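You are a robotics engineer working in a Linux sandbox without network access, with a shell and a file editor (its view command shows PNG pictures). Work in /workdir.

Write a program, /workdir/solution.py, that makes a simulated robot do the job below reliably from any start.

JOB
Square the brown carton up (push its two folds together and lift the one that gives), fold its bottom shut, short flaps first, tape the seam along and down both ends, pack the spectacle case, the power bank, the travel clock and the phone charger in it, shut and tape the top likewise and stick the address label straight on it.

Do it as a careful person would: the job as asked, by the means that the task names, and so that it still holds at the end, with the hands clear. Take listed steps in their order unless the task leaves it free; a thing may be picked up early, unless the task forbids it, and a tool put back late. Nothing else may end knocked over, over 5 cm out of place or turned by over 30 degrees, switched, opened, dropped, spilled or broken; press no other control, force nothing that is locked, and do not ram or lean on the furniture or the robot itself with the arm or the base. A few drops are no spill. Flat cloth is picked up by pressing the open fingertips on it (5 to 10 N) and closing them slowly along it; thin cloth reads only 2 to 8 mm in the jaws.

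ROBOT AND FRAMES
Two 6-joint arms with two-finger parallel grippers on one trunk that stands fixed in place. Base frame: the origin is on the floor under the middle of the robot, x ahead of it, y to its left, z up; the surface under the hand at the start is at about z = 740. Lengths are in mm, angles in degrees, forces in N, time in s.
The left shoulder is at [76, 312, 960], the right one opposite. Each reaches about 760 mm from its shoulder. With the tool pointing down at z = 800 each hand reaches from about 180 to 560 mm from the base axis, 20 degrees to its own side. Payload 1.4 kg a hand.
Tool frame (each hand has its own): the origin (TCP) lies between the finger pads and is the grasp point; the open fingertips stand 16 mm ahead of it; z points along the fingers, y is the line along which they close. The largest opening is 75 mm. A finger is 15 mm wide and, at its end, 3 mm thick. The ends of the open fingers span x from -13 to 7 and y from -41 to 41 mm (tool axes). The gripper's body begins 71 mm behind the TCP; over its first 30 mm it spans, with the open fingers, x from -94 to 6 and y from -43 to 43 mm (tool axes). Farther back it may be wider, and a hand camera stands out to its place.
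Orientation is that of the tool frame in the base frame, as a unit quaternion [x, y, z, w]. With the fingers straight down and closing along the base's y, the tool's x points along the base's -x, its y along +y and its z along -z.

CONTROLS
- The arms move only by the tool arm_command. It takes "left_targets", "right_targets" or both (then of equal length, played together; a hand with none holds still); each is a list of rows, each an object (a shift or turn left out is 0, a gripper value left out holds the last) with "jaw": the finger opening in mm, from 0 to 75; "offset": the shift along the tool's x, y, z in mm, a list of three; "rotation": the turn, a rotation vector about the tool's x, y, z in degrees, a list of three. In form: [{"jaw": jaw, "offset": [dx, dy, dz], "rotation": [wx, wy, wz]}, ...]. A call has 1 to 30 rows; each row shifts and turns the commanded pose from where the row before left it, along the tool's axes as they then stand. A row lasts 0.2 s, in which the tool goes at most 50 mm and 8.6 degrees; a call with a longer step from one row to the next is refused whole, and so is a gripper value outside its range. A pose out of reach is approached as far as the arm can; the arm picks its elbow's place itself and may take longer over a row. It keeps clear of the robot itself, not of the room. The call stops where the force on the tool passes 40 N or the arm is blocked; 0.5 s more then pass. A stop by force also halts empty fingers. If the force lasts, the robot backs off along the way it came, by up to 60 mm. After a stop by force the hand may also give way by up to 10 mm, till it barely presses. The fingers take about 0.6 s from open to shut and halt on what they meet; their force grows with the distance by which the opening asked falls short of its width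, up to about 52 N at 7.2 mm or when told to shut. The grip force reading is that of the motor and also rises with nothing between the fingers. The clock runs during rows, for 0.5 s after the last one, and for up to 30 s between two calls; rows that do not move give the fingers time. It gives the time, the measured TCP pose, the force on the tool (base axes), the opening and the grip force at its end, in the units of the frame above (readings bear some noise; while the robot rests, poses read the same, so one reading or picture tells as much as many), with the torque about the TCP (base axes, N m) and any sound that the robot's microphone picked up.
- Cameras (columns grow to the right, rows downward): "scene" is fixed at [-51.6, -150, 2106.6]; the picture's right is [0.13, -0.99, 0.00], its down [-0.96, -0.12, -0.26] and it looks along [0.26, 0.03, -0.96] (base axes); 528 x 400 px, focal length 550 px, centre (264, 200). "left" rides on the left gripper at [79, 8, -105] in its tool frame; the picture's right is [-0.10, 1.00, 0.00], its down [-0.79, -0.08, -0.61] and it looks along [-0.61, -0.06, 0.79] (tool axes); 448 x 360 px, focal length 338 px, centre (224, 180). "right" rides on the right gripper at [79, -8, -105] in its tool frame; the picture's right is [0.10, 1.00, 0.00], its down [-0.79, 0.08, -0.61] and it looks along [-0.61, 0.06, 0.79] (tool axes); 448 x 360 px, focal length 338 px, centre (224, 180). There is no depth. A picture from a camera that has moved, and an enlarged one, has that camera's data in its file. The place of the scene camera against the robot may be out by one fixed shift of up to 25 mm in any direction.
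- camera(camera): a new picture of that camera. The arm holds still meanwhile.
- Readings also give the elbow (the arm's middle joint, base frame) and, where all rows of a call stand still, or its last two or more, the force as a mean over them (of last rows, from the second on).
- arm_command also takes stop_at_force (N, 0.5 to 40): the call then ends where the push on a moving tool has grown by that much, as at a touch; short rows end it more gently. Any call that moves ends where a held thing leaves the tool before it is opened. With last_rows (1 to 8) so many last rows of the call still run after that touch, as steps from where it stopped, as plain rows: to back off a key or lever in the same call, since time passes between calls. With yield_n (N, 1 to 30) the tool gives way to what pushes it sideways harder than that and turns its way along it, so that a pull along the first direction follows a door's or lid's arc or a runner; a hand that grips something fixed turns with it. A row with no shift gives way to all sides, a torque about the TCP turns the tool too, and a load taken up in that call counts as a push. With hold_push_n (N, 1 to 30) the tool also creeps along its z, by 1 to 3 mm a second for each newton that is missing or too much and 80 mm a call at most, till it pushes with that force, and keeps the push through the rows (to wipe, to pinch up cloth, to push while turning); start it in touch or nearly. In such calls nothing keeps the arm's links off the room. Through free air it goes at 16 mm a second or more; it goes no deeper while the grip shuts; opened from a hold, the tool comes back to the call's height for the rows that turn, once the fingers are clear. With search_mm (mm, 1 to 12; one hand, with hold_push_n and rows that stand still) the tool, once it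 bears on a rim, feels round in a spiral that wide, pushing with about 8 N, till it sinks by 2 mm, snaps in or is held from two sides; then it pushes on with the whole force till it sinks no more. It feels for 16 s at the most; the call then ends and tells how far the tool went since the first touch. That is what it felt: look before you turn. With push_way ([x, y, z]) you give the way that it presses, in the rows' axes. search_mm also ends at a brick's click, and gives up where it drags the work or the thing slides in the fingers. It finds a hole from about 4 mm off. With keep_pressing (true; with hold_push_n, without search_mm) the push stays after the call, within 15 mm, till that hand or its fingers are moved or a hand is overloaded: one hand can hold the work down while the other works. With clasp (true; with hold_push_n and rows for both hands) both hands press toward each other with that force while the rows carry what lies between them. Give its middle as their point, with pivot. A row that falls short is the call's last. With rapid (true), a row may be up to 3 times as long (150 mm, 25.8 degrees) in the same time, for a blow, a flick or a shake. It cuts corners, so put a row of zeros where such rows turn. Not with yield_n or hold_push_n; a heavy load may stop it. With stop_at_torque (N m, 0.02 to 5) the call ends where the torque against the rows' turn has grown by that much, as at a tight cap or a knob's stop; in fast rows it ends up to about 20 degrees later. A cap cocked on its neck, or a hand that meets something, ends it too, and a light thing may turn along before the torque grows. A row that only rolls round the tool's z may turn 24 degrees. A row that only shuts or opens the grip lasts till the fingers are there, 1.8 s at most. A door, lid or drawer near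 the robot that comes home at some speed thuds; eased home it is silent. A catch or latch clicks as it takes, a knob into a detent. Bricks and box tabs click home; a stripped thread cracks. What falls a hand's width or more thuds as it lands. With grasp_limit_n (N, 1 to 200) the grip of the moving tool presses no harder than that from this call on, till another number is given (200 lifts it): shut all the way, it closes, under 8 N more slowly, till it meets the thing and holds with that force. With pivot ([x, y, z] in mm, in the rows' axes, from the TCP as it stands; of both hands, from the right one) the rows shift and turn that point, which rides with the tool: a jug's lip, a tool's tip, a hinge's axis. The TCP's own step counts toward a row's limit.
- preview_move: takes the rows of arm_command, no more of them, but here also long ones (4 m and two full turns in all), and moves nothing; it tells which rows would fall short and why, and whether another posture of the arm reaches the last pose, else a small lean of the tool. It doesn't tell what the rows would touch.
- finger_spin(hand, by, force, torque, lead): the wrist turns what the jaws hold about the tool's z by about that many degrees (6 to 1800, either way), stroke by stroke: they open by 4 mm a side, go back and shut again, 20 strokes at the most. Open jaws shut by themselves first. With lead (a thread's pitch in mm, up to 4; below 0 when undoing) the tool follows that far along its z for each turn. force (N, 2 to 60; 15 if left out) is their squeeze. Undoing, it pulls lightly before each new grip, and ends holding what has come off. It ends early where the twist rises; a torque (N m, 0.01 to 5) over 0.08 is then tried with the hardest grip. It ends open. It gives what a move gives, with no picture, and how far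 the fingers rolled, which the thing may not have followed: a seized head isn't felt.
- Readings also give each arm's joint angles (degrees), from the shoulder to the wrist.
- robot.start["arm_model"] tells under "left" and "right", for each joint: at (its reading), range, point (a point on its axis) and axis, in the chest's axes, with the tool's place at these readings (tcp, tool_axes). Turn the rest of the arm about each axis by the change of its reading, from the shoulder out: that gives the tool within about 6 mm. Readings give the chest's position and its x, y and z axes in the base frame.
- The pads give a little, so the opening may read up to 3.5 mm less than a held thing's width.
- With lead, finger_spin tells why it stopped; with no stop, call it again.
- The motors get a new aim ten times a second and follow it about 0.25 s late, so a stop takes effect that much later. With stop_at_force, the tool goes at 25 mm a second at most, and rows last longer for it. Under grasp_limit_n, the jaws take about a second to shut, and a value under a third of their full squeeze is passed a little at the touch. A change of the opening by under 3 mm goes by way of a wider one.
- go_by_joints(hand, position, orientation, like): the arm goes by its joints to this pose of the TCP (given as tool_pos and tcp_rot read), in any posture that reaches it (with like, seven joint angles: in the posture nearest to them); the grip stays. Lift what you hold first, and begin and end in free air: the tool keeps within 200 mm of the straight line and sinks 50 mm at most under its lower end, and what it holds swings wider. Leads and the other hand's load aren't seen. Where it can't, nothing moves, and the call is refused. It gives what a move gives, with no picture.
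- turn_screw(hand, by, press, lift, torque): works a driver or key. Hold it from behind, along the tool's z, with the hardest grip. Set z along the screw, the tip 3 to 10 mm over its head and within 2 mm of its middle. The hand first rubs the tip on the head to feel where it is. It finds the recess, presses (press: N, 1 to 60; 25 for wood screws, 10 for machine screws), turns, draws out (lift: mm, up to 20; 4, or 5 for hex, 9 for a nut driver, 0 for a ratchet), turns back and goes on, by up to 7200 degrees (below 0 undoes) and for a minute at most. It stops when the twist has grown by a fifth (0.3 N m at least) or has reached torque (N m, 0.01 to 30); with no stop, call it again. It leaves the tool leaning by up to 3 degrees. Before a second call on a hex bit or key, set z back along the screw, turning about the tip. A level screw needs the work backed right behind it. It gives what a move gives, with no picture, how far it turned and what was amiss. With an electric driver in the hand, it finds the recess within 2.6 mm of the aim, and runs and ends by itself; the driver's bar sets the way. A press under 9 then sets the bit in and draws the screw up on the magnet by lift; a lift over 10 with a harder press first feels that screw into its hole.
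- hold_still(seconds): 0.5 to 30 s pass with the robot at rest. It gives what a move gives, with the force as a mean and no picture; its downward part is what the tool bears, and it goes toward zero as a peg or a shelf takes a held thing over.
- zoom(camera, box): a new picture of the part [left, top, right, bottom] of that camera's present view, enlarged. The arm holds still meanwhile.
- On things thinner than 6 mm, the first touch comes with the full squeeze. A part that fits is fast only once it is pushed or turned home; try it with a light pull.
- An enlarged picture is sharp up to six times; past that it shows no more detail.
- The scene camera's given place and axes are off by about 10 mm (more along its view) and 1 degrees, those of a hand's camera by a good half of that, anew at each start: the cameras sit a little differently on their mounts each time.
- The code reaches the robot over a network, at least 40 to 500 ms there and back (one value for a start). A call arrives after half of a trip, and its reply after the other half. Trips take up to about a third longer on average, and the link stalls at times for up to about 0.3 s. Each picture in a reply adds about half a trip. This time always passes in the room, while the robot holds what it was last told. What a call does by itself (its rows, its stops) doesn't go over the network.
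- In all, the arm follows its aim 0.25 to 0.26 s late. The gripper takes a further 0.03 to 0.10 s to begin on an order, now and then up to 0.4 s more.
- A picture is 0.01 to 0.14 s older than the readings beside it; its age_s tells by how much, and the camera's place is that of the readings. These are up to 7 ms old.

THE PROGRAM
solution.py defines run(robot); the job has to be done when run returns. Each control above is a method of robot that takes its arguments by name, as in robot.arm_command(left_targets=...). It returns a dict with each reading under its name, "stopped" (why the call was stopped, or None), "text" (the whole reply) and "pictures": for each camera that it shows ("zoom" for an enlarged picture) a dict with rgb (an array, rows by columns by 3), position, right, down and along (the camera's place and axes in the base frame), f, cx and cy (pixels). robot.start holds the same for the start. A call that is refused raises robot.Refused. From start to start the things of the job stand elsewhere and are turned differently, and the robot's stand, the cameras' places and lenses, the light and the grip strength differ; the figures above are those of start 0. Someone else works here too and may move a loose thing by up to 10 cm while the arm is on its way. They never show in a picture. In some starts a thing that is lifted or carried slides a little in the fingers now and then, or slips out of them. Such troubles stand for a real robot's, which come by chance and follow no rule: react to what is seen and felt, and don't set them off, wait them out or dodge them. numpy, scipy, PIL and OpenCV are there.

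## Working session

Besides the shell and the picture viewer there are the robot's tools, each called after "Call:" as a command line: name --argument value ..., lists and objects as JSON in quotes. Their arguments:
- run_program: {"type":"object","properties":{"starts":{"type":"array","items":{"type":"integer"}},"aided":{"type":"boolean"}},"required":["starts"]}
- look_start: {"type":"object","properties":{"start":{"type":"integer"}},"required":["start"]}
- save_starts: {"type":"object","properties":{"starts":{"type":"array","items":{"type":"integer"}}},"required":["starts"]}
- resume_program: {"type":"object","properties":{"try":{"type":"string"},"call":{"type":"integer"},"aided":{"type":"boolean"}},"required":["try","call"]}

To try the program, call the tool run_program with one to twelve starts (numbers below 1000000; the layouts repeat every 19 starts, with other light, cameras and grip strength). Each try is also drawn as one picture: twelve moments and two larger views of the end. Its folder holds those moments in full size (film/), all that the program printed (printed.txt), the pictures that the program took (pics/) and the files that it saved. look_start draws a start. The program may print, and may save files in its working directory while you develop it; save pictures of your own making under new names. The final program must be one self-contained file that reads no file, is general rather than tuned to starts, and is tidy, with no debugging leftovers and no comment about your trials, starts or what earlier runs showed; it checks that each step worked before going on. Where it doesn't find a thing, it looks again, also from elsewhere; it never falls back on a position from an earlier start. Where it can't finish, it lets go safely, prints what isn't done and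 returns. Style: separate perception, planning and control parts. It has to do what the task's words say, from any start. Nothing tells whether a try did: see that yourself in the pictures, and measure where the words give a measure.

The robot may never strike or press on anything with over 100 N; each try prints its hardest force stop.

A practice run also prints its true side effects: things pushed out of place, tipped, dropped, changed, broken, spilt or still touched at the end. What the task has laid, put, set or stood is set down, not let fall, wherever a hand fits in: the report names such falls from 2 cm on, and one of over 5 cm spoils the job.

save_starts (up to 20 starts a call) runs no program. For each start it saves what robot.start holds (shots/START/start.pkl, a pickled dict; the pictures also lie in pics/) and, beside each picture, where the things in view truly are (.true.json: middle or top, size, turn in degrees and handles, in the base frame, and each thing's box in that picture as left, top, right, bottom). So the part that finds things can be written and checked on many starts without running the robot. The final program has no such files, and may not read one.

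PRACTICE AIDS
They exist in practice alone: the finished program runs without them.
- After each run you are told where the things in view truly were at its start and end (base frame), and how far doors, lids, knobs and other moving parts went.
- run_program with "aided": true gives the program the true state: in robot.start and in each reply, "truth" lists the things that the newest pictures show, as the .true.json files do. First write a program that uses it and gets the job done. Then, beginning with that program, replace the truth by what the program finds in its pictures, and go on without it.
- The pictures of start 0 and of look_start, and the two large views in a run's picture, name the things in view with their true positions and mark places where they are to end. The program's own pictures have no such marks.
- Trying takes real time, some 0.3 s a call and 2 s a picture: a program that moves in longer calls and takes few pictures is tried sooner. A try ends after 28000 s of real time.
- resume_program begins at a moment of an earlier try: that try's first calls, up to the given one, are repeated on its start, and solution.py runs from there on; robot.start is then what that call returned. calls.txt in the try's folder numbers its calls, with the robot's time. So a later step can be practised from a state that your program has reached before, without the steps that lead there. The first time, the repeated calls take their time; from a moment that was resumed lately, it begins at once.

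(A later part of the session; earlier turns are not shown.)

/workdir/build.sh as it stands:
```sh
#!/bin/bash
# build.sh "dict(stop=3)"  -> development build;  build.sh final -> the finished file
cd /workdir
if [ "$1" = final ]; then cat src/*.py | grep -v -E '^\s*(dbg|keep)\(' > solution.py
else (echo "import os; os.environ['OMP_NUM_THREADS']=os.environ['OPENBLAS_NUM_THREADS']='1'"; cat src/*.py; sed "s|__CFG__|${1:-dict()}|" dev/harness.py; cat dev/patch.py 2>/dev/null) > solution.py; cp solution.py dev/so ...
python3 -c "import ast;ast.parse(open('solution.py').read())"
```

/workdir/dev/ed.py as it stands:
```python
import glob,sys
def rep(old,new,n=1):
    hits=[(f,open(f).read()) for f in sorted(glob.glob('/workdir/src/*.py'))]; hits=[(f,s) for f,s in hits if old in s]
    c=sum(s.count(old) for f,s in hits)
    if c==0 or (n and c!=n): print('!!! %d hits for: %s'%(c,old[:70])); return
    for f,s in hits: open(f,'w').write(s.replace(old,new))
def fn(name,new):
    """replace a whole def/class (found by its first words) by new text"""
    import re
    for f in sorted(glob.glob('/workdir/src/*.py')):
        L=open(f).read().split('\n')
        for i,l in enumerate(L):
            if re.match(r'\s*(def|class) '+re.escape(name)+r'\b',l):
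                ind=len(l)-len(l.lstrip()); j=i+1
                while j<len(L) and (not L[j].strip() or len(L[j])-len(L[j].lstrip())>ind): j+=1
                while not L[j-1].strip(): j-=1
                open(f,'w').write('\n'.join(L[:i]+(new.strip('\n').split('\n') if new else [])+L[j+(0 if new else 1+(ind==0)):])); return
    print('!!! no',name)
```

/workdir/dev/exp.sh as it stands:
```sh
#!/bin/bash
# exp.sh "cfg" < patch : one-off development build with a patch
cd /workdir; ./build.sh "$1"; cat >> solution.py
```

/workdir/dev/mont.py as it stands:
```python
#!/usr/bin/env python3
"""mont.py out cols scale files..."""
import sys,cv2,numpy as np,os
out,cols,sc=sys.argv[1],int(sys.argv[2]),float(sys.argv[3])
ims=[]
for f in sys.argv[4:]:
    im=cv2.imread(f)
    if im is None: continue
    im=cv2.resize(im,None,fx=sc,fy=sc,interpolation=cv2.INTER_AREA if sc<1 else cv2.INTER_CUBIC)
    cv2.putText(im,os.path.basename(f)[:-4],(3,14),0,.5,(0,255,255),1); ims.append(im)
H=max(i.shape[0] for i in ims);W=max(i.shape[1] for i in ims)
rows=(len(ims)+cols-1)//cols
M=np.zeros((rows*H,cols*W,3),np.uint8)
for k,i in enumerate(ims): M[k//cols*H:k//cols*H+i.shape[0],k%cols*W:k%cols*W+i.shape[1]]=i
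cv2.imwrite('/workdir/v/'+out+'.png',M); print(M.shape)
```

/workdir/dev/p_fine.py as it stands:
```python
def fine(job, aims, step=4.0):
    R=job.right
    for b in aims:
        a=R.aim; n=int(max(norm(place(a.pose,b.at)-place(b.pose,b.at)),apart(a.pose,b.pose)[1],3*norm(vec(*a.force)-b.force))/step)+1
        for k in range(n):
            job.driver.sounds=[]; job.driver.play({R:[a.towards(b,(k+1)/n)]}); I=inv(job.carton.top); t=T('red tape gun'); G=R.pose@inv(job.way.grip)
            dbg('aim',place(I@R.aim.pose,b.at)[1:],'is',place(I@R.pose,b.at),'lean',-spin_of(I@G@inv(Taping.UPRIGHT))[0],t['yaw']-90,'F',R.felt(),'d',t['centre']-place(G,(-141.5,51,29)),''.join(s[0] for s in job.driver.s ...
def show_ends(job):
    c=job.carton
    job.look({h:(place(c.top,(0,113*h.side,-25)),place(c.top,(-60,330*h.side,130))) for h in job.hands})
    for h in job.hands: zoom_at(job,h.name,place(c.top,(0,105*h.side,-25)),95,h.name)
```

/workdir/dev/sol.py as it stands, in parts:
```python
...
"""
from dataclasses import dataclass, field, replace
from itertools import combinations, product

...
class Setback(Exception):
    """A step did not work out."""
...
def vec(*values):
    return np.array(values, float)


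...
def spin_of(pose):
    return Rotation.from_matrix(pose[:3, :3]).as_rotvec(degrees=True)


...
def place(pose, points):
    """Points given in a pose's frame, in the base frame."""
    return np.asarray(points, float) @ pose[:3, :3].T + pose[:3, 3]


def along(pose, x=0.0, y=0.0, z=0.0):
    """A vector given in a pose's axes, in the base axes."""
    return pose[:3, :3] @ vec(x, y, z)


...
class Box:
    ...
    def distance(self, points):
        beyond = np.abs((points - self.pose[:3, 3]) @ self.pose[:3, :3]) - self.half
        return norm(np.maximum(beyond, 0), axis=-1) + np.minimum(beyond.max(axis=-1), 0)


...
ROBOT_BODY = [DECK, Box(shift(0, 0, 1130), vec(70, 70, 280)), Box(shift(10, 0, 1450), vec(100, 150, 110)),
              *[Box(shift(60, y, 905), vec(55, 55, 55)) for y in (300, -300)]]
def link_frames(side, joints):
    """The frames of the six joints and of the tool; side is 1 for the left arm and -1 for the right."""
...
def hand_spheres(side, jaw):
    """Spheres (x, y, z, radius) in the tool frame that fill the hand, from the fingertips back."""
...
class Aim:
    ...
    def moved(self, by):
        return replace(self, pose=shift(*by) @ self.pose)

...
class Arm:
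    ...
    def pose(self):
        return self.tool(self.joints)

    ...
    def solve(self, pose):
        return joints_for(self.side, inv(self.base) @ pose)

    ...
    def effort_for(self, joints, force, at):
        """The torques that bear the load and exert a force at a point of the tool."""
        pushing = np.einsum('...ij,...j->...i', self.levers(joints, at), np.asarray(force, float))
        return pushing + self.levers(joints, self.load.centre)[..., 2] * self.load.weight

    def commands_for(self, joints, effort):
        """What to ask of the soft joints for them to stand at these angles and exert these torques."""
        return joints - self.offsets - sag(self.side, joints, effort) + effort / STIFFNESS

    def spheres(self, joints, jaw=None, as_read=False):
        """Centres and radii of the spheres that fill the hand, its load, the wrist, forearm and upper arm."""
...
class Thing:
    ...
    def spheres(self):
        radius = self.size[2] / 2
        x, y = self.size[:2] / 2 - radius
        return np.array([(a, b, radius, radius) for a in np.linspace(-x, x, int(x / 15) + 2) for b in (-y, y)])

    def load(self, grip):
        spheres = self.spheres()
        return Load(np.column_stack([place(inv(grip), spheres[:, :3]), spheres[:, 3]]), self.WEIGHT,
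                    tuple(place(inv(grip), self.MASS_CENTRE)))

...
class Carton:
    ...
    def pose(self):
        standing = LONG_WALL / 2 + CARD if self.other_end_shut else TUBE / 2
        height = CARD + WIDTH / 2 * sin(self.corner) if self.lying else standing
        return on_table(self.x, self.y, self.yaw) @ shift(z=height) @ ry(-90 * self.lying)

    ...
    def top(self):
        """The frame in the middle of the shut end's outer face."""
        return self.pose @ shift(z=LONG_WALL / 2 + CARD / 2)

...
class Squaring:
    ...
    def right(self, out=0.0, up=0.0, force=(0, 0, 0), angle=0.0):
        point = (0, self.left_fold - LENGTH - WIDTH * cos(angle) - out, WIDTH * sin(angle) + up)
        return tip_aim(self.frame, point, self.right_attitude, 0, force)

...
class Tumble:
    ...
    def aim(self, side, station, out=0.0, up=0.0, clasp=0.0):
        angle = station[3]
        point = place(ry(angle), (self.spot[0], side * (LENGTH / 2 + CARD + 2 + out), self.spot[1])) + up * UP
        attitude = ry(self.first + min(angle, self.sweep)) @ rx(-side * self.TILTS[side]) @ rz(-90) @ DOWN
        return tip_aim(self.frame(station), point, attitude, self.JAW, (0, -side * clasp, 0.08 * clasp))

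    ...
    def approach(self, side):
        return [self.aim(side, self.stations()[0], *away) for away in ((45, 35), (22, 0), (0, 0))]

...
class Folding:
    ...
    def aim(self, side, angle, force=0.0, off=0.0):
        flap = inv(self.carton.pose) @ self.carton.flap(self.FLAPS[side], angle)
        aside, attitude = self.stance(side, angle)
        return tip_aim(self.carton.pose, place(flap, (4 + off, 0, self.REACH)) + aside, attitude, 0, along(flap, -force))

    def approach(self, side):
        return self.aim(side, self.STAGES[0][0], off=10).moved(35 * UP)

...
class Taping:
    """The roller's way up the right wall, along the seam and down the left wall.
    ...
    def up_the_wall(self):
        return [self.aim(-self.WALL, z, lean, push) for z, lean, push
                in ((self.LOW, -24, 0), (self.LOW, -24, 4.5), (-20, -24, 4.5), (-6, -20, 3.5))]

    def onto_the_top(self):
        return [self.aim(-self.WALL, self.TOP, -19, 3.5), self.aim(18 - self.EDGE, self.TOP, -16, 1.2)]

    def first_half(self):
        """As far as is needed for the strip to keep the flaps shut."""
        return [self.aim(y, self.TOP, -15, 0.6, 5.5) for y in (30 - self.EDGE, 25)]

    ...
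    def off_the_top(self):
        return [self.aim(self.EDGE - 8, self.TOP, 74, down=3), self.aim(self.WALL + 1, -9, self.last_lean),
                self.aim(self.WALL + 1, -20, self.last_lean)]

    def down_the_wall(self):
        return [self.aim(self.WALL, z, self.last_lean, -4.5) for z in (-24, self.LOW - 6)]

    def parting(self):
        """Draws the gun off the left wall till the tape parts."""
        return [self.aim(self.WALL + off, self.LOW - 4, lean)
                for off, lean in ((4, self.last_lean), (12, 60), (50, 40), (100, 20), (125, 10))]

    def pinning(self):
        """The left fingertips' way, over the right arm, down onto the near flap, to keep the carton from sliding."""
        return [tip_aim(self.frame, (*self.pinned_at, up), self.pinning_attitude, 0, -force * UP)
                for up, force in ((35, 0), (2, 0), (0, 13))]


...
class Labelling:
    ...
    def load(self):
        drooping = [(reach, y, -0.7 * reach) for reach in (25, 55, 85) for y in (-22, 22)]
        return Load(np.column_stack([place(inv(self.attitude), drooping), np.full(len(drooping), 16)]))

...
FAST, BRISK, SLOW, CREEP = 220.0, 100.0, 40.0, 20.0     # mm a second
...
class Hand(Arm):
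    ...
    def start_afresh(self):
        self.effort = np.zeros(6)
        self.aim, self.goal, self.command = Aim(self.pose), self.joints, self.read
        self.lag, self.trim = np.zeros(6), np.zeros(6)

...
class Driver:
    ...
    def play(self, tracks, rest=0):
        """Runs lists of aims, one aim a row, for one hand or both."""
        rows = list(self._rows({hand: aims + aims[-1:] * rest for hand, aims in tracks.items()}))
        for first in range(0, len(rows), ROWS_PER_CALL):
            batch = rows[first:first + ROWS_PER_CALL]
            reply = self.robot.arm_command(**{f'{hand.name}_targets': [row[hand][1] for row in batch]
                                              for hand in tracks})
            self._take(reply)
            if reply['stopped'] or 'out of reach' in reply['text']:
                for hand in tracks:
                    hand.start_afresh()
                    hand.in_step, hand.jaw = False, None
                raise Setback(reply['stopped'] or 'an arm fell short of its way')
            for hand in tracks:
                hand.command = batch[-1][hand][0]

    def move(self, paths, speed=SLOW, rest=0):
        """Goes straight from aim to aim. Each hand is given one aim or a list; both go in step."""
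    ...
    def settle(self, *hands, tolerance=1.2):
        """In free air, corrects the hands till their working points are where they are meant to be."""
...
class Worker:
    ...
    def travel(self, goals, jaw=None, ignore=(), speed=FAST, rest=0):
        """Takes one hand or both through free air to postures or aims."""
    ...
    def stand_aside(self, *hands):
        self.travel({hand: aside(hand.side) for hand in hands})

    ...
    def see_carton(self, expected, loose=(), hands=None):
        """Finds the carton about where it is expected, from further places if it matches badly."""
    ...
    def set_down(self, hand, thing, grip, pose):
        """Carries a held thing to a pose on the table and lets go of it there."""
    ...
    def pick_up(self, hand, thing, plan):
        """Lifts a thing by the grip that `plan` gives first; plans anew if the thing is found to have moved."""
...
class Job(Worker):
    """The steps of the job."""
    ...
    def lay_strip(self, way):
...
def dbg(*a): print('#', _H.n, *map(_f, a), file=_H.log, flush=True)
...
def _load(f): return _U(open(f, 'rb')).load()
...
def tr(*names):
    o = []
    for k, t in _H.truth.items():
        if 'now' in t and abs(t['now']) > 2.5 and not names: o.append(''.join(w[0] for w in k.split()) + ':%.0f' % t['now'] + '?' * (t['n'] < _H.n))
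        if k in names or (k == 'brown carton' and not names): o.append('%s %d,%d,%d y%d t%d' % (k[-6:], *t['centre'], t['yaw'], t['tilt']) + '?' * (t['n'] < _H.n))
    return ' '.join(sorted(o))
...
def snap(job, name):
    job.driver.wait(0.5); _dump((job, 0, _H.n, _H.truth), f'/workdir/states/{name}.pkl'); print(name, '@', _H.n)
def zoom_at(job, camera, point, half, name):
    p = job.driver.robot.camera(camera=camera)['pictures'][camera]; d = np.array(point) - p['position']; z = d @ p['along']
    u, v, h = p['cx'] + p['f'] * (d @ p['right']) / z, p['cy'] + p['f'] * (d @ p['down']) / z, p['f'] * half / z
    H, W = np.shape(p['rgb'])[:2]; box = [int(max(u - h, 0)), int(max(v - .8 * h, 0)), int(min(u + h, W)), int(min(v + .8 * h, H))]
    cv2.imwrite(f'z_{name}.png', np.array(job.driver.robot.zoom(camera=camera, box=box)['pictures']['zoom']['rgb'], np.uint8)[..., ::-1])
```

View /workdir/v/a.png

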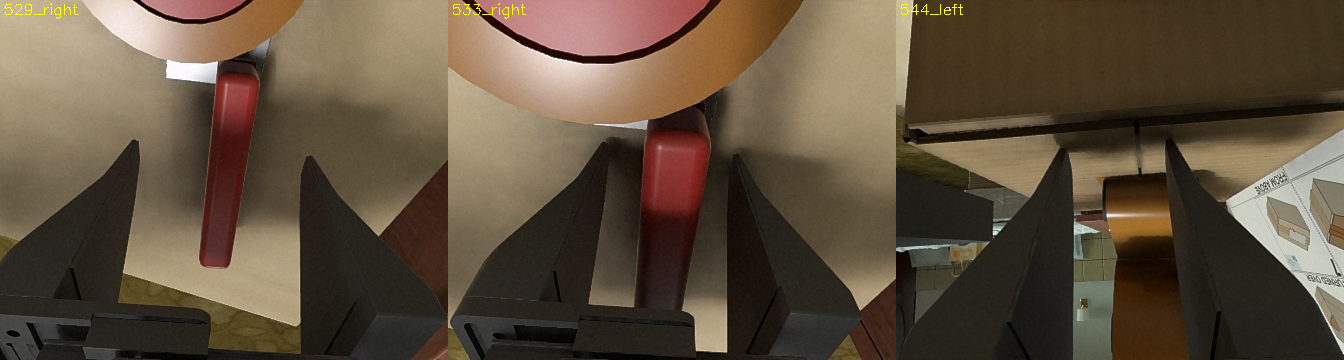

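```bash
cd /workdir && grep -E "^(51[0-2]) " runs/085_start9/log.txt | sed -E 's/ (bw|rw|lbf|rbf|bbf|fbf|lw|btf|ftf|ltf|rtf):[0-9]+\??//g' | cut -c1-400; dev/py <<'EOF'
job,_,_,tr_=sol._load('states/tape1.pkl'); way=job.way; L,R=job.hands; P=job.planner
def cmd(h,a):
    q=h.solve(a.pose); return h.commands_for(q,h.effort_for(q,a.force,a.at))
pin=way.pinning()[-1]
for a in way.off_the_top()[2:]+way.down_the_wall()+way.parting()[:1]:
    A=L.spheres(cmd(L,pin),0,True); B=R.spheres(cmd(R,a),22,True)
    D=cdist(A[0],B[0])-A[1][:,None]-B[1]; n=len(hand_spheres(1,0)); D2=D.copy(); D2[:,n:n+len(R.load.spheres)]=999
    print(D.min().round(1),np.unravel_index(D.argmin(),D.shape),D2.min().round(1),np.unravel_index(D2.argmin(),D.shape),D.shape,cmd(R,a))
EOF
```

```text
510 arm l[339,-115,859] w0 carton 476,-127,792 y-90 t90 
511 arm r[391,194,848] w22 carton 476,-127,792 y-90 t90 !! heard: rip, rip
512 arm r[390,196,844] w22 carton 476,-127,792 y-90 t90 !! right hand out of reach, approached as far as the arm can: row 2 (row 2: the arm would meet the robot's body; short by 5.0 mm and 1.0 degrees)
22.0 (np.int64(33), np.int64(48)) 22.0 (np.int64(33), np.int64(48)) (45, 62) [ 72.7  79.1  47.6 -39.4 170.1 -83.3]
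15.7 (np.int64(22), np.int64(31)) 21.5 (np.int64(33), np.int64(48)) (45, 62) [ 71.4  80.   48.4 -38.3 174.2 -84.9]
43.6 (np.int64(5), np.int64(31)) 46.8 (np.int64(28), np.int64(50)) (45, 62) [ 71.4  87.9  41.7 -39.4 174.2 -84.9]
55.3 (np.int64(34), np.int64(48)) 55.3 (np.int64(34), np.int64(48)) (45, 62) [ 72.8  88.4  38.  -39.2 170.2 -83.3]
```

```bash
cd /workdir && grep -rh "would meet" runs/*/log.txt runs/*/printed.txt 2>/dev/null | sed -E 's/.*\((row [0-9]+: )?//' | cut -c1-60 | sort | uniq -c | sort -rn | head -5; dev/py <<'EOF'
job,_,_,tr_=sol._load('states/tape1.pkl'); way=job.way; L,R=job.hands; P=job.planner
def cmd(h,a):
    q=h.solve(a.pose); return h.commands_for(q,h.effort_for(q,a.force,a.at))
for a in way.off_the_top()[2:]+way.down_the_wall()+way.parting():
    q=cmd(R,a); C,r=R.spheres(q,22,True)
    d=np.array([b.distance(C)-r for b in ROBOT_BODY])[:,:-3]
    print(q,[(i,int(d[i].argmin()),round(float(d[i].min())),C[d[i].argmin()].round().tolist()) for i in (0,1,3)])
print(cmd(L,way.pinning()[-1]), way.pinned_at, len(hand_spheres(1,0)), len(R.load.spheres))
EOF
```

```text
      2 the arm would meet the robot's body; short by 5.0 mm and 1.0
      2 the arm would meet the other arm; short by 8.0 mm and 0.0 de
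      2 the arm would meet the other arm; short by 7.0 mm and 3.0 de
      2 the arm would meet the other arm; short by 7.0 mm and 1.0 de
      2 the arm would meet the other arm; short by 6.0 mm and 1.0 de
[ 72.7  79.1  47.6 -39.4 170.1 -83.3] [(0, 54, 43, [224.0, 190.0, 919.0]), (1, 56, 20, [130.0, -75.0, 1002.0]), (3, 54, 74, [224.0, 190.0, 919.0])]
[ 71.4  80.   48.4 -38.3 174.2 -84.9] [(0, 54, 44, [235.0, 184.0, 908.0]), (1, 56, 26, [136.0, -76.0, 998.0]), (3, 54, 86, [235.0, 184.0, 908.0])]
[ 71.4  87.9  41.7 -39.4 174.2 -84.9] [(0, 54, 28, [236.0, 186.0, 867.0]), (1, 56, 27, [137.0, -73.0, 968.0]), (3, 54, 86, [236.0, 186.0, 867.0])]
[ 72.8  88.4  38.  -39.2 170.2 -83.3] [(0, 54, 21, [225.0, 195.0, 877.0]), (1, 56, 21, [131.0, -71.0, 966.0]), (3, 54, 73, [225.0, 195.0, 877.0])]
[ 71.7  62.6  67.7 -34.9 168.9 -52.6] [(0, 54, 88, [223.0, 158.0, 975.0]), (1, 56, 23, [128.0, -96.0, 1061.0]), (3, 25, 83, [234.0, 226.0, 962.0])]
[ 70.8  49.4  77.2 -27.8 166.7 -28.5] [(0, 28, 110, [275.0, 111.0, 927.0]), (1, 55, 26, [133.0, -92.0, 1132.0]), (3, 25, 104, [233.0, 197.0, 1023.0])]
[ 69.5  39.5  86.2 -26.9 163.7  -7.1] [(0, 28, 120, [279.0, 119.0, 940.0]), (1, 48, 30, [157.0, -72.0, 1206.0]), (3, 25, 136, [233.0, 164.0, 1058.0])]
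[ 68.7  35.3  92.  -29.5 161.9   2.7] [(0, 28, 122, [281.0, 124.0, 941.0]), (1, 48, 30, [155.0, -87.0, 1216.0]), (3, 25, 149, [233.0, 145.0, 1065.0])]
[53.1 46.6 79.2 42.6 84.9  1.5] (np.float64(-55.31776405239338), np.float64(0.8230657528602094)) 29 17
```

View /workdir/runs/085_start9/film.png

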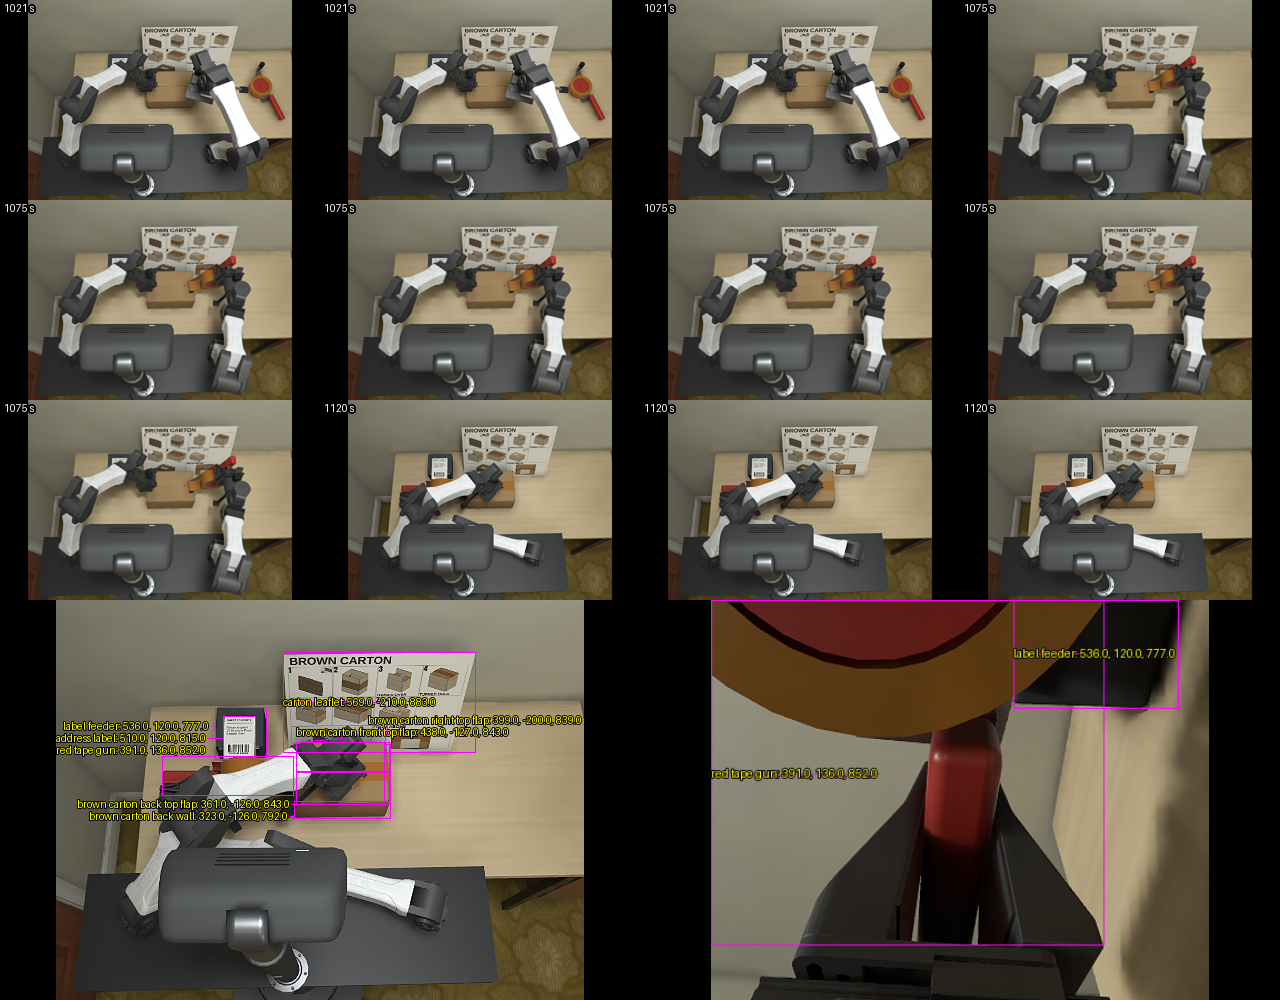

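```bash
cd /workdir && python3 - <<'EOF'
import sys; sys.path.insert(0,'dev')
from ed import *
rep('''            if reply['stopped'] or 'out of reach' in reply['text']:
                for hand in tracks:
                    hand.start_afresh()
                    hand.in_step, hand.jaw = False, None
                raise Setback(reply['stopped'] or 'an arm fell short of its way')
            for hand in tracks:
                hand.command = batch[-1][hand][0]
''','''            short_by = [float(mm) for mm in re.findall(r'short by ([\\d.]+) mm', reply['text'])]
            for hand in tracks:
                hand.command = batch[-1][hand][0]
                hand.in_step &= not (reply['stopped'] or 'out of reach' in reply['text'])
            if reply['stopped'] or max(short_by, default=0) > 12:
                for hand in tracks:
                    hand.start_afresh()
                    hand.jaw = None
                raise Setback(reply['stopped'] or 'an arm fell short of its way')
''')
rep('''from dataclasses import dataclass, field, replace
''','''import re
from dataclasses import dataclass, field, replace
''')
EOF
(cat dev/p_fine.py; cat <<'EOF'
def probe(job):
    R=job.right; rob=job.driver.robot
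    def ok(qs):
        P=link_frames(-1,np.vstack([R.command,*qs]))[-1]; S=inv(P[:-1])@P[1:]
        t=rob.preview_move(right_targets=[dict(offset=s[:3,3].tolist(),rotation=spin_of(s).tolist()) for s in S])['text']
        return 'would meet' not in t
    via=[vec(20,35,92,-29,130,3),vec(60,35,92,-29,162,3)]
    for q in ([88.4,38,-39,170,-83],[79,47.6,-39,170,-83],[62,67,-35,169,-52],[40,86,-27,164,-7],[92,38,-42,170,-83],[75,60,-45,170,-83],[88.4,30,-30,170,-83]):
        lo,hi=64.,88.
        for _ in range(7):
            m=(lo+hi)/2
            if ok(via+[vec(62,*q),vec(m,*q)]): lo=m
            else: hi=m
        C,r=R.spheres(vec(lo,*q),22,True); d=np.array([b.distance(C)-r for b in ROBOT_BODY])[:,:-3]
        dbg('probe',lo,q,[(i,int(d[i].argmin()),round(float(d[i].min()))) for i in (0,1,2,3)])
def patch(job):
    def go():
        way=job.way
        fine(job, way.up_the_wall()+way.onto_the_top()+way.first_half()[:1], 5)
        Taping.up_the_wall=Taping.onto_the_top=lambda s:[job.right.aim]
        job.lay_strip(way); job.set_down(job.right, job.gun, job.way.grip, job.gun.pose); probe(job); show_ends(job)
    Job.steps=lambda s:[('tape',go)]
EOF
) | dev/exp.sh "dict(state='/workdir/states/tape1.pkl')"
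```

```text
(no output)
```

Call:
resume_program --try "084_start9" --call 468 --aided true

```text
start 9: the program ran to its end; ended at 1177 s after 114 calls; force stops 0; side effects: none; picture: runs/086_start9/film.png
truly, at the start (base frame, mm): spectacle case middle [219.0, 194.0, 757.0], turned 149.0 degrees; brown carton inside top [295.0, -145.0, 818.0], turned -90.0 degrees; power bank middle [363.0, 45.0, 751.0], turned 102.0 degrees; travel clock middle [380.0, 220.0, 753.0], turned 115.0 degrees; phone charger middle [497.0, 243.0, 754.0], turned 21.0 degrees; address label middle [510.0, 120.0, 815.0], turned -90.0 degrees; brown carton left bottom flap middle [255.0, -110.0, 748.0], turned to 0.0 degrees (shut 90.0, open 0.0); brown carton left wall middle [340.0, -110.0, 748.0], turned to 2.0 degrees (shut 90.0, open 0.0); brown carton front bottom flap middle [251.0, -145.0, 742.0], turned to 0.0 degrees (shut 90.0, open 0.0); brown carton left top flap middle [425.0, -110.0, 748.0], turned to 0.0 degrees (shut 90.0, open 0.0); brown carton back wall middle [340.0, -295.0, 751.0], turned to 178.0 degrees (shut 90.0, open 0.0); brown carton back bottom flap middle [251.0, -295.0, 751.0], turned to 0.0 degrees (shut 90.0, open 0.0); brown carton front top flap middle [429.0, -145.0, 742.0], turned to 0.0 degrees (shut 90.0, open 0.0); brown carton back top flap middle [429.0, -295.0, 751.0], turned to 0.0 degrees (shut 90.0, open 0.0); carton leaflet middle [569.0, -210.0, 883.0], turned -90.0 degrees; label feeder middle [536.0, 120.0, 777.0], turned -90.0 degrees
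truly, at the end (base frame, mm): brown carton middle [476.0, -128.0, 792.0], turned -90.0 degrees; address label middle [510.0, 120.0, 815.0], turned -90.0 degrees; brown carton right wall middle [399.0, -240.0, 792.0], turned to 90.1 degrees (shut 90.0, open 0.0); brown carton right top flap middle [399.0, -201.0, 839.0], turned to 89.9 degrees (shut 90.0, open 0.0); brown carton left top flap middle [400.0, -54.0, 839.0], turned to 89.9 degrees (shut 90.0, open 0.0); brown carton left wall middle [400.0, -16.0, 792.0], turned to 90.1 degrees (shut 90.0, open 0.0); brown carton right bottom flap middle [399.0, -201.0, 745.0], turned to 89.7 degrees (shut 90.0, open 0.0); brown carton back top flap middle [361.0, -127.0, 843.0], turned to 90.2 degrees (shut 90.0, open 0.0); brown carton back wall middle [323.0, -127.0, 792.0], turned to 89.9 degrees (shut 90.0, open 0.0); brown carton front top flap middle [438.0, -128.0, 843.0], turned to 90.1 degrees (shut 90.0, open 0.0); label feeder middle [536.0, 120.0, 777.0], turned -90.0 degrees; carton leaflet middle [569.0, -210.0, 883.0], turned -90.0 degrees; red tape gun middle [385.0, -601.0, 769.0], turned 19.0 degrees
truly, parts that move: brown carton left bottom flap turns from 90 (shut) to 0 (open) degrees: 0 at the start, 0 to 89.7 on the way, 89.7 at the end; brown carton left wall turns from 90 (shut) to 0 (open) degrees: 2 at the start, 2 to 90.1 on the way, 90.1 at the end; brown carton front bottom flap turns from 90 (shut) to 0 (open) degrees: 0 at the start, 0 to 0 on the way, 0 at the end; brown carton left top flap turns from 90 (shut) to 0 (open) degrees: 0 at the start, 0 to 90 on the way, 89.9 at the end; brown carton back wall turns from 90 (shut) to 0 (open) degrees: 178 at the start, 89.9 to 178 on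 the way, 89.9 at the end; brown carton back bottom flap turns from 90 (shut) to 0 (open) degrees: 0 at the start, 0 to 0 on the way, 0 at the end; brown carton front top flap turns from 90 (shut) to 0 (open) degrees: 0 at the start, 0 to 90.3 on the way, 90.1 at the end; brown carton back top flap turns from 90 (shut) to 0 (open) degrees: 0 at the start, 0 to 90.3 on the way, 90.2 at the end
1@582 real 222 cpu 3
```

```bash
cd /workdir && dev/l "" "aim.* [rs]+$|roll|probe|reach" 130| cut -c3- | sed -E 's/ bbf.*//'; python3 dev/mont.py a 2 1 runs/086_start9/z_*.png
```

```text
 runs/086_start9
472 aim [-125.4 -58. ] is [-0.5 -122.7 -55.8] lean -24.1 -8.0 F [-3. -0.7 3.3] d [-6.1 -1.6 -0.5] r
477 aim [-125.4 -43.7] is [-2.7 -121.5 -44.4] lean -24.5 -7.0 F [-2.6 2.5 2.9] d [-6.9 -1.1 -1.3] sr
480 aim [-125.4 -29.5] is [-3.4 -121.3 -31.1] lean -24.5 -6.0 F [-2.5 2.6 3. ] d [-6.7 -1.4 -1.6] r
497 aim [-92.4 12. ] is [-1.7 -81.8 14.9] lean -17.3 -11.0 F [-2.4 -1.2 1.1] d [-7.6 -0. -0.8] sr
501 roll [0.3 -78. 16.3] [0.2 5.4 4.3]
502 roll [-0.1 -78. 15.9] [-0.2 5.4 3.9]
503 roll [5.6 29.5 15.9] [5.5 4.5 3.9] rr
507 roll [-1.3 82.3 6.2] [-1.2 -1.1 -5.8] rrrrr
508 roll [-3. 126.9 -19. ] [-3. 0.5 1. ] rrrrr
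511 roll [-5.6 127.4 -63.9] [-5.6 2. 0.1] rrrrrrr
2 arm r[388,195,848] w22
515 roll [2.3 245. -67. ] [2.4 -5.4 -5. ] rrrrrrrs
531 probe 73.6 [88.4, 38, -39, 170, -83] [(0, 37, 14), (1, 39, 18), (2, 31, 279), (3, 37, 66)]
538 probe 80.9 [79, 47.6, -39, 170, -83] [(0, 37, 17), (1, 39, -13), (2, 31, 232), (3, 25, 0)]
545 probe 82.0 [62, 67, -35, 169, -52] [(0, 28, 38), (1, 38, -15), (2, 31, 161), (3, 25, -13)]
552 probe 87.8 [40, 86, -27, 164, -7] [(0, 28, 56), (1, 31, -46), (2, 31, 79), (3, 27, 48)]
559 probe 73.0 [92, 38, -42, 170, -83] [(0, 37, 13), (1, 39, 20), (2, 31, 300), (3, 37, 72)]
566 probe 75.4 [75, 60, -45, 170, -83] [(0, 37, 12), (1, 39, 9), (2, 31, 227), (3, 30, 48)]
573 probe 80.7 [88.4, 30, -30, 170, -83] [(0, 37, 9), (1, 39, -11), (2, 31, 267), (3, 37, -1)]
(360, 896, 3)
```

View /workdir/v/a.png

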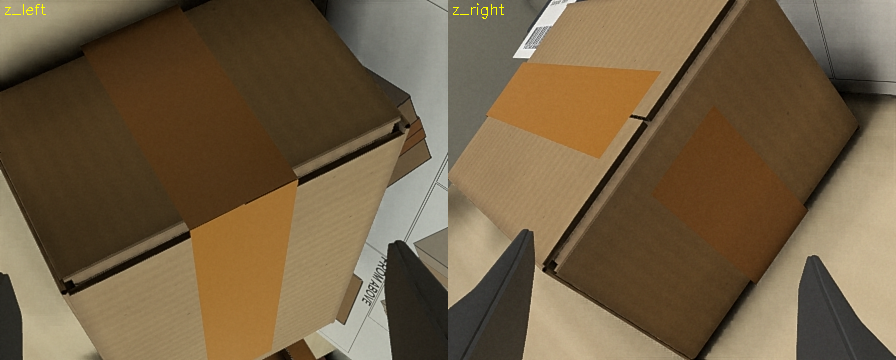

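```bash
cd /workdir && cat >> dev/p_fine.py <<'EOF'
def seq(job, name, pts, step=3.0):
    """pts: (x, y, z, lean, down force)"""
    R=job.right; way=job.way; A=lambda x,y,z,l,f: way.aim(y,way.TOP+z,l,0,f).moved(along(way.frame,x))
    x,y,z,l,f=pts[0]; job.driver.sounds=[]
    job.driver.move({R:[A(x,y,125,l,0)]},BRISK); job.driver.move({R:[A(x,y,14,l,0)]},70); job.driver.settle(R); o=['<'+''.join(s[0] for s in job.driver.sounds)+'>']
    pts=np.array([(x,y,14,l,0),(x,y,z,l,0),*pts],float); I=inv(way.frame)
    for a,b in zip(pts,pts[1:]):
        n=int(np.ceil(np.abs((b-a)*(1,1,1,2,4)).max()/step))
        for k in range(n):
            p=a+(b-a)*(k+1)/n; job.driver.sounds=[]; job.driver.play({R:[A(*p)]})
            if job.driver.sounds:
                q=place(I@R.pose,R.aim.at); o.append('%s(%.0f,%.0f,%.0f L%.1f F%.1f)'%(''.join(s[0] for s in job.driver.sounds),*q,-spin_of(I@R.pose@inv(way.grip)@inv(Taping.UPRIGHT))[0],p[4]))
        o.append('|')
    job.driver.sounds=[]; job.driver.move({R:[A(*p[:2],125,p[3],0)]},70)
    dbg('seq',name,' '.join(o),'end',''.join(s[0] for s in job.driver.sounds),tr('brown carton'))
EOF
(cat dev/p_fine.py; cat <<'EOF'
def patch(job):
    def go():
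        job.stand_aside(job.left); job.pick_up(job.right, job.gun, lambda: (job.way.grip,))
        job.travel({job.right: job.way.aim(-80,137,0)},speed=150); snap(job,'tape2')
        seq(job,'lean-',[(45,-80,0,0,5.5),(45,-60,0,-8,5.5),(45,10,0,-34,5.5)])
        seq(job,'lean+',[(-45,-80,0,55,5.5),(-45,70,0,80,5.5)],4)
        seq(job,'skew',[(-20,-90,0,0,5.5),(-20,-60,0,0,5.5),(-13,-30,0,0,5.5),(0,0,0,0,5.5),(20,30,0,0,5.5),(40,50,0,0,5.5)])
        job.travel({job.right: job.way.approach()[0]},speed=150); job.see_carton(job.carton,hands=[job.left]); zoom_at(job,'left',job.carton.top[:3,3],130,'a')
    Job.steps=lambda s:[('tape',go)]
EOF
) | dev/exp.sh "dict(first=0,state='/workdir/runs/086_start9/state_1.pkl')"
```

```text
(no output)
```

Call:
resume_program --try "086_start9" --call 582 --aided true

```text
start 9: the program ran to its end; ended at 1378 s after 187 calls; force stops 0; side effects: lost gun is still touched; picture: runs/087_start9/film.png
truly, at the start (base frame, mm): spectacle case middle [219.0, 194.0, 757.0], turned 149.0 degrees; brown carton inside top [295.0, -145.0, 818.0], turned -90.0 degrees; power bank middle [363.0, 45.0, 751.0], turned 102.0 degrees; travel clock middle [380.0, 220.0, 753.0], turned 115.0 degrees; phone charger middle [497.0, 243.0, 754.0], turned 21.0 degrees; address label middle [510.0, 120.0, 815.0], turned -90.0 degrees; brown carton left bottom flap middle [255.0, -110.0, 748.0], turned to 0.0 degrees (shut 90.0, open 0.0); brown carton left wall middle [340.0, -110.0, 748.0], turned to 2.0 degrees (shut 90.0, open 0.0); brown carton front bottom flap middle [251.0, -145.0, 742.0], turned to 0.0 degrees (shut 90.0, open 0.0); brown carton left top flap middle [425.0, -110.0, 748.0], turned to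 0.0 degrees (shut 90.0, open 0.0); brown carton back wall middle [340.0, -295.0, 751.0], turned to 178.0 degrees (shut 90.0, open 0.0); brown carton back bottom flap middle [251.0, -295.0, 751.0], turned to 0.0 degrees (shut 90.0, open 0.0); brown carton front top flap middle [429.0, -145.0, 742.0], turned to 0.0 degrees (shut 90.0, open 0.0); brown carton back top flap middle [429.0, -295.0, 751.0], turned to 0.0 degrees (shut 90.0, open 0.0); carton leaflet middle [569.0, -210.0, 883.0], turned -90.0 degrees; label feeder middle [536.0, 120.0, 777.0], turned -90.0 degrees
truly, at the end (base frame, mm): brown carton middle [476.0, -128.0, 792.0], turned -90.0 degrees; address label middle [510.0, 120.0, 815.0], turned -90.0 degrees; red tape gun middle [392.0, -422.0, 889.0], turned 85.0 degrees; brown carton right wall middle [399.0, -240.0, 792.0], turned to 90.1 degrees (shut 90.0, open 0.0); brown carton right top flap middle [399.0, -201.0, 839.0], turned to 89.7 degrees (shut 90.0, open 0.0); carton leaflet middle [569.0, -210.0, 883.0], turned -90.0 degrees; brown carton left top flap middle [400.0, -54.0, 839.0], turned to 89.7 degrees (shut 90.0, open 0.0); brown carton back top flap middle [361.0, -127.0, 843.0], turned to 89.9 degrees (shut 90.0, open 0.0); brown carton front top flap middle [438.0, -128.0, 843.0], turned to 89.9 degrees (shut 90.0, open 0.0); brown carton left wall middle [400.0, -16.0, 792.0], turned to 90.1 degrees (shut 90.0, open 0.0); brown carton back wall middle [323.0, -127.0, 792.0], turned to 89.9 degrees (shut 90.0, open 0.0); brown carton left bottom flap middle [400.0, -54.0, 745.0], turned to 89.7 degrees (shut 90.0, open 0.0); label feeder middle [536.0, 120.0, 777.0], turned -90.0 degrees
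truly, parts that move: brown carton left bottom flap turns from 90 (shut) to 0 (open) degrees: 0 at the start, 0 to 89.7 on the way, 89.7 at the end; brown carton left wall turns from 90 (shut) to 0 (open) degrees: 2 at the start, 2 to 90.1 on the way, 90.1 at the end; brown carton front bottom flap turns from 90 (shut) to 0 (open) degrees: 0 at the start, 0 to 0 on the way, 0 at the end; brown carton left top flap turns from 90 (shut) to 0 (open) degrees: 0 at the start, 0 to 90 on the way, 89.7 at the end; brown carton back wall turns from 90 (shut) to 0 (open) degrees: 178 at the start, 89.9 to 178 on the way, 89.9 at the end; brown carton back bottom flap turns from 90 (shut) to 0 (open) degrees: 0 at the start, 0 to 0 on the way, 0 at the end; brown carton front top flap turns from 90 (shut) to 0 (open) degrees: 0 at the start, 0 to 90.3 on the way, 89.9 at the end; brown carton back top flap turns from 90 (shut) to 0 (open) degrees: 0 at the start, 0 to 90.3 on the way, 89.9 at the end
tape2 @ 593
1@769 real 365 cpu 2
```

```bash
cd /workdir && grep -h "seq\|Error" runs/087_start9/log.txt; python3 dev/mont.py a 2 1.5 runs/087_start9/z_*.png
```

```text
# 643 seq lean- <> | | | | end  carton 476,-128,792 y-90 t90?
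# 697 seq lean+ <> | | | end  carton 476,-128,792 y-90 t90?
# 763 seq skew <> | | r(-14,-71,16 L0.0 F5.5) | r(-12,-51,15 L0.3 F5.5) | r(-8,-31,14 L0.7 F5.5) r(-0,-12,15 L0.4 F5.5) | r(8,5,14 L0.5 F5.5) | | end s carton 476,-128,792 y-90 t90?
(540, 1344, 3)
```

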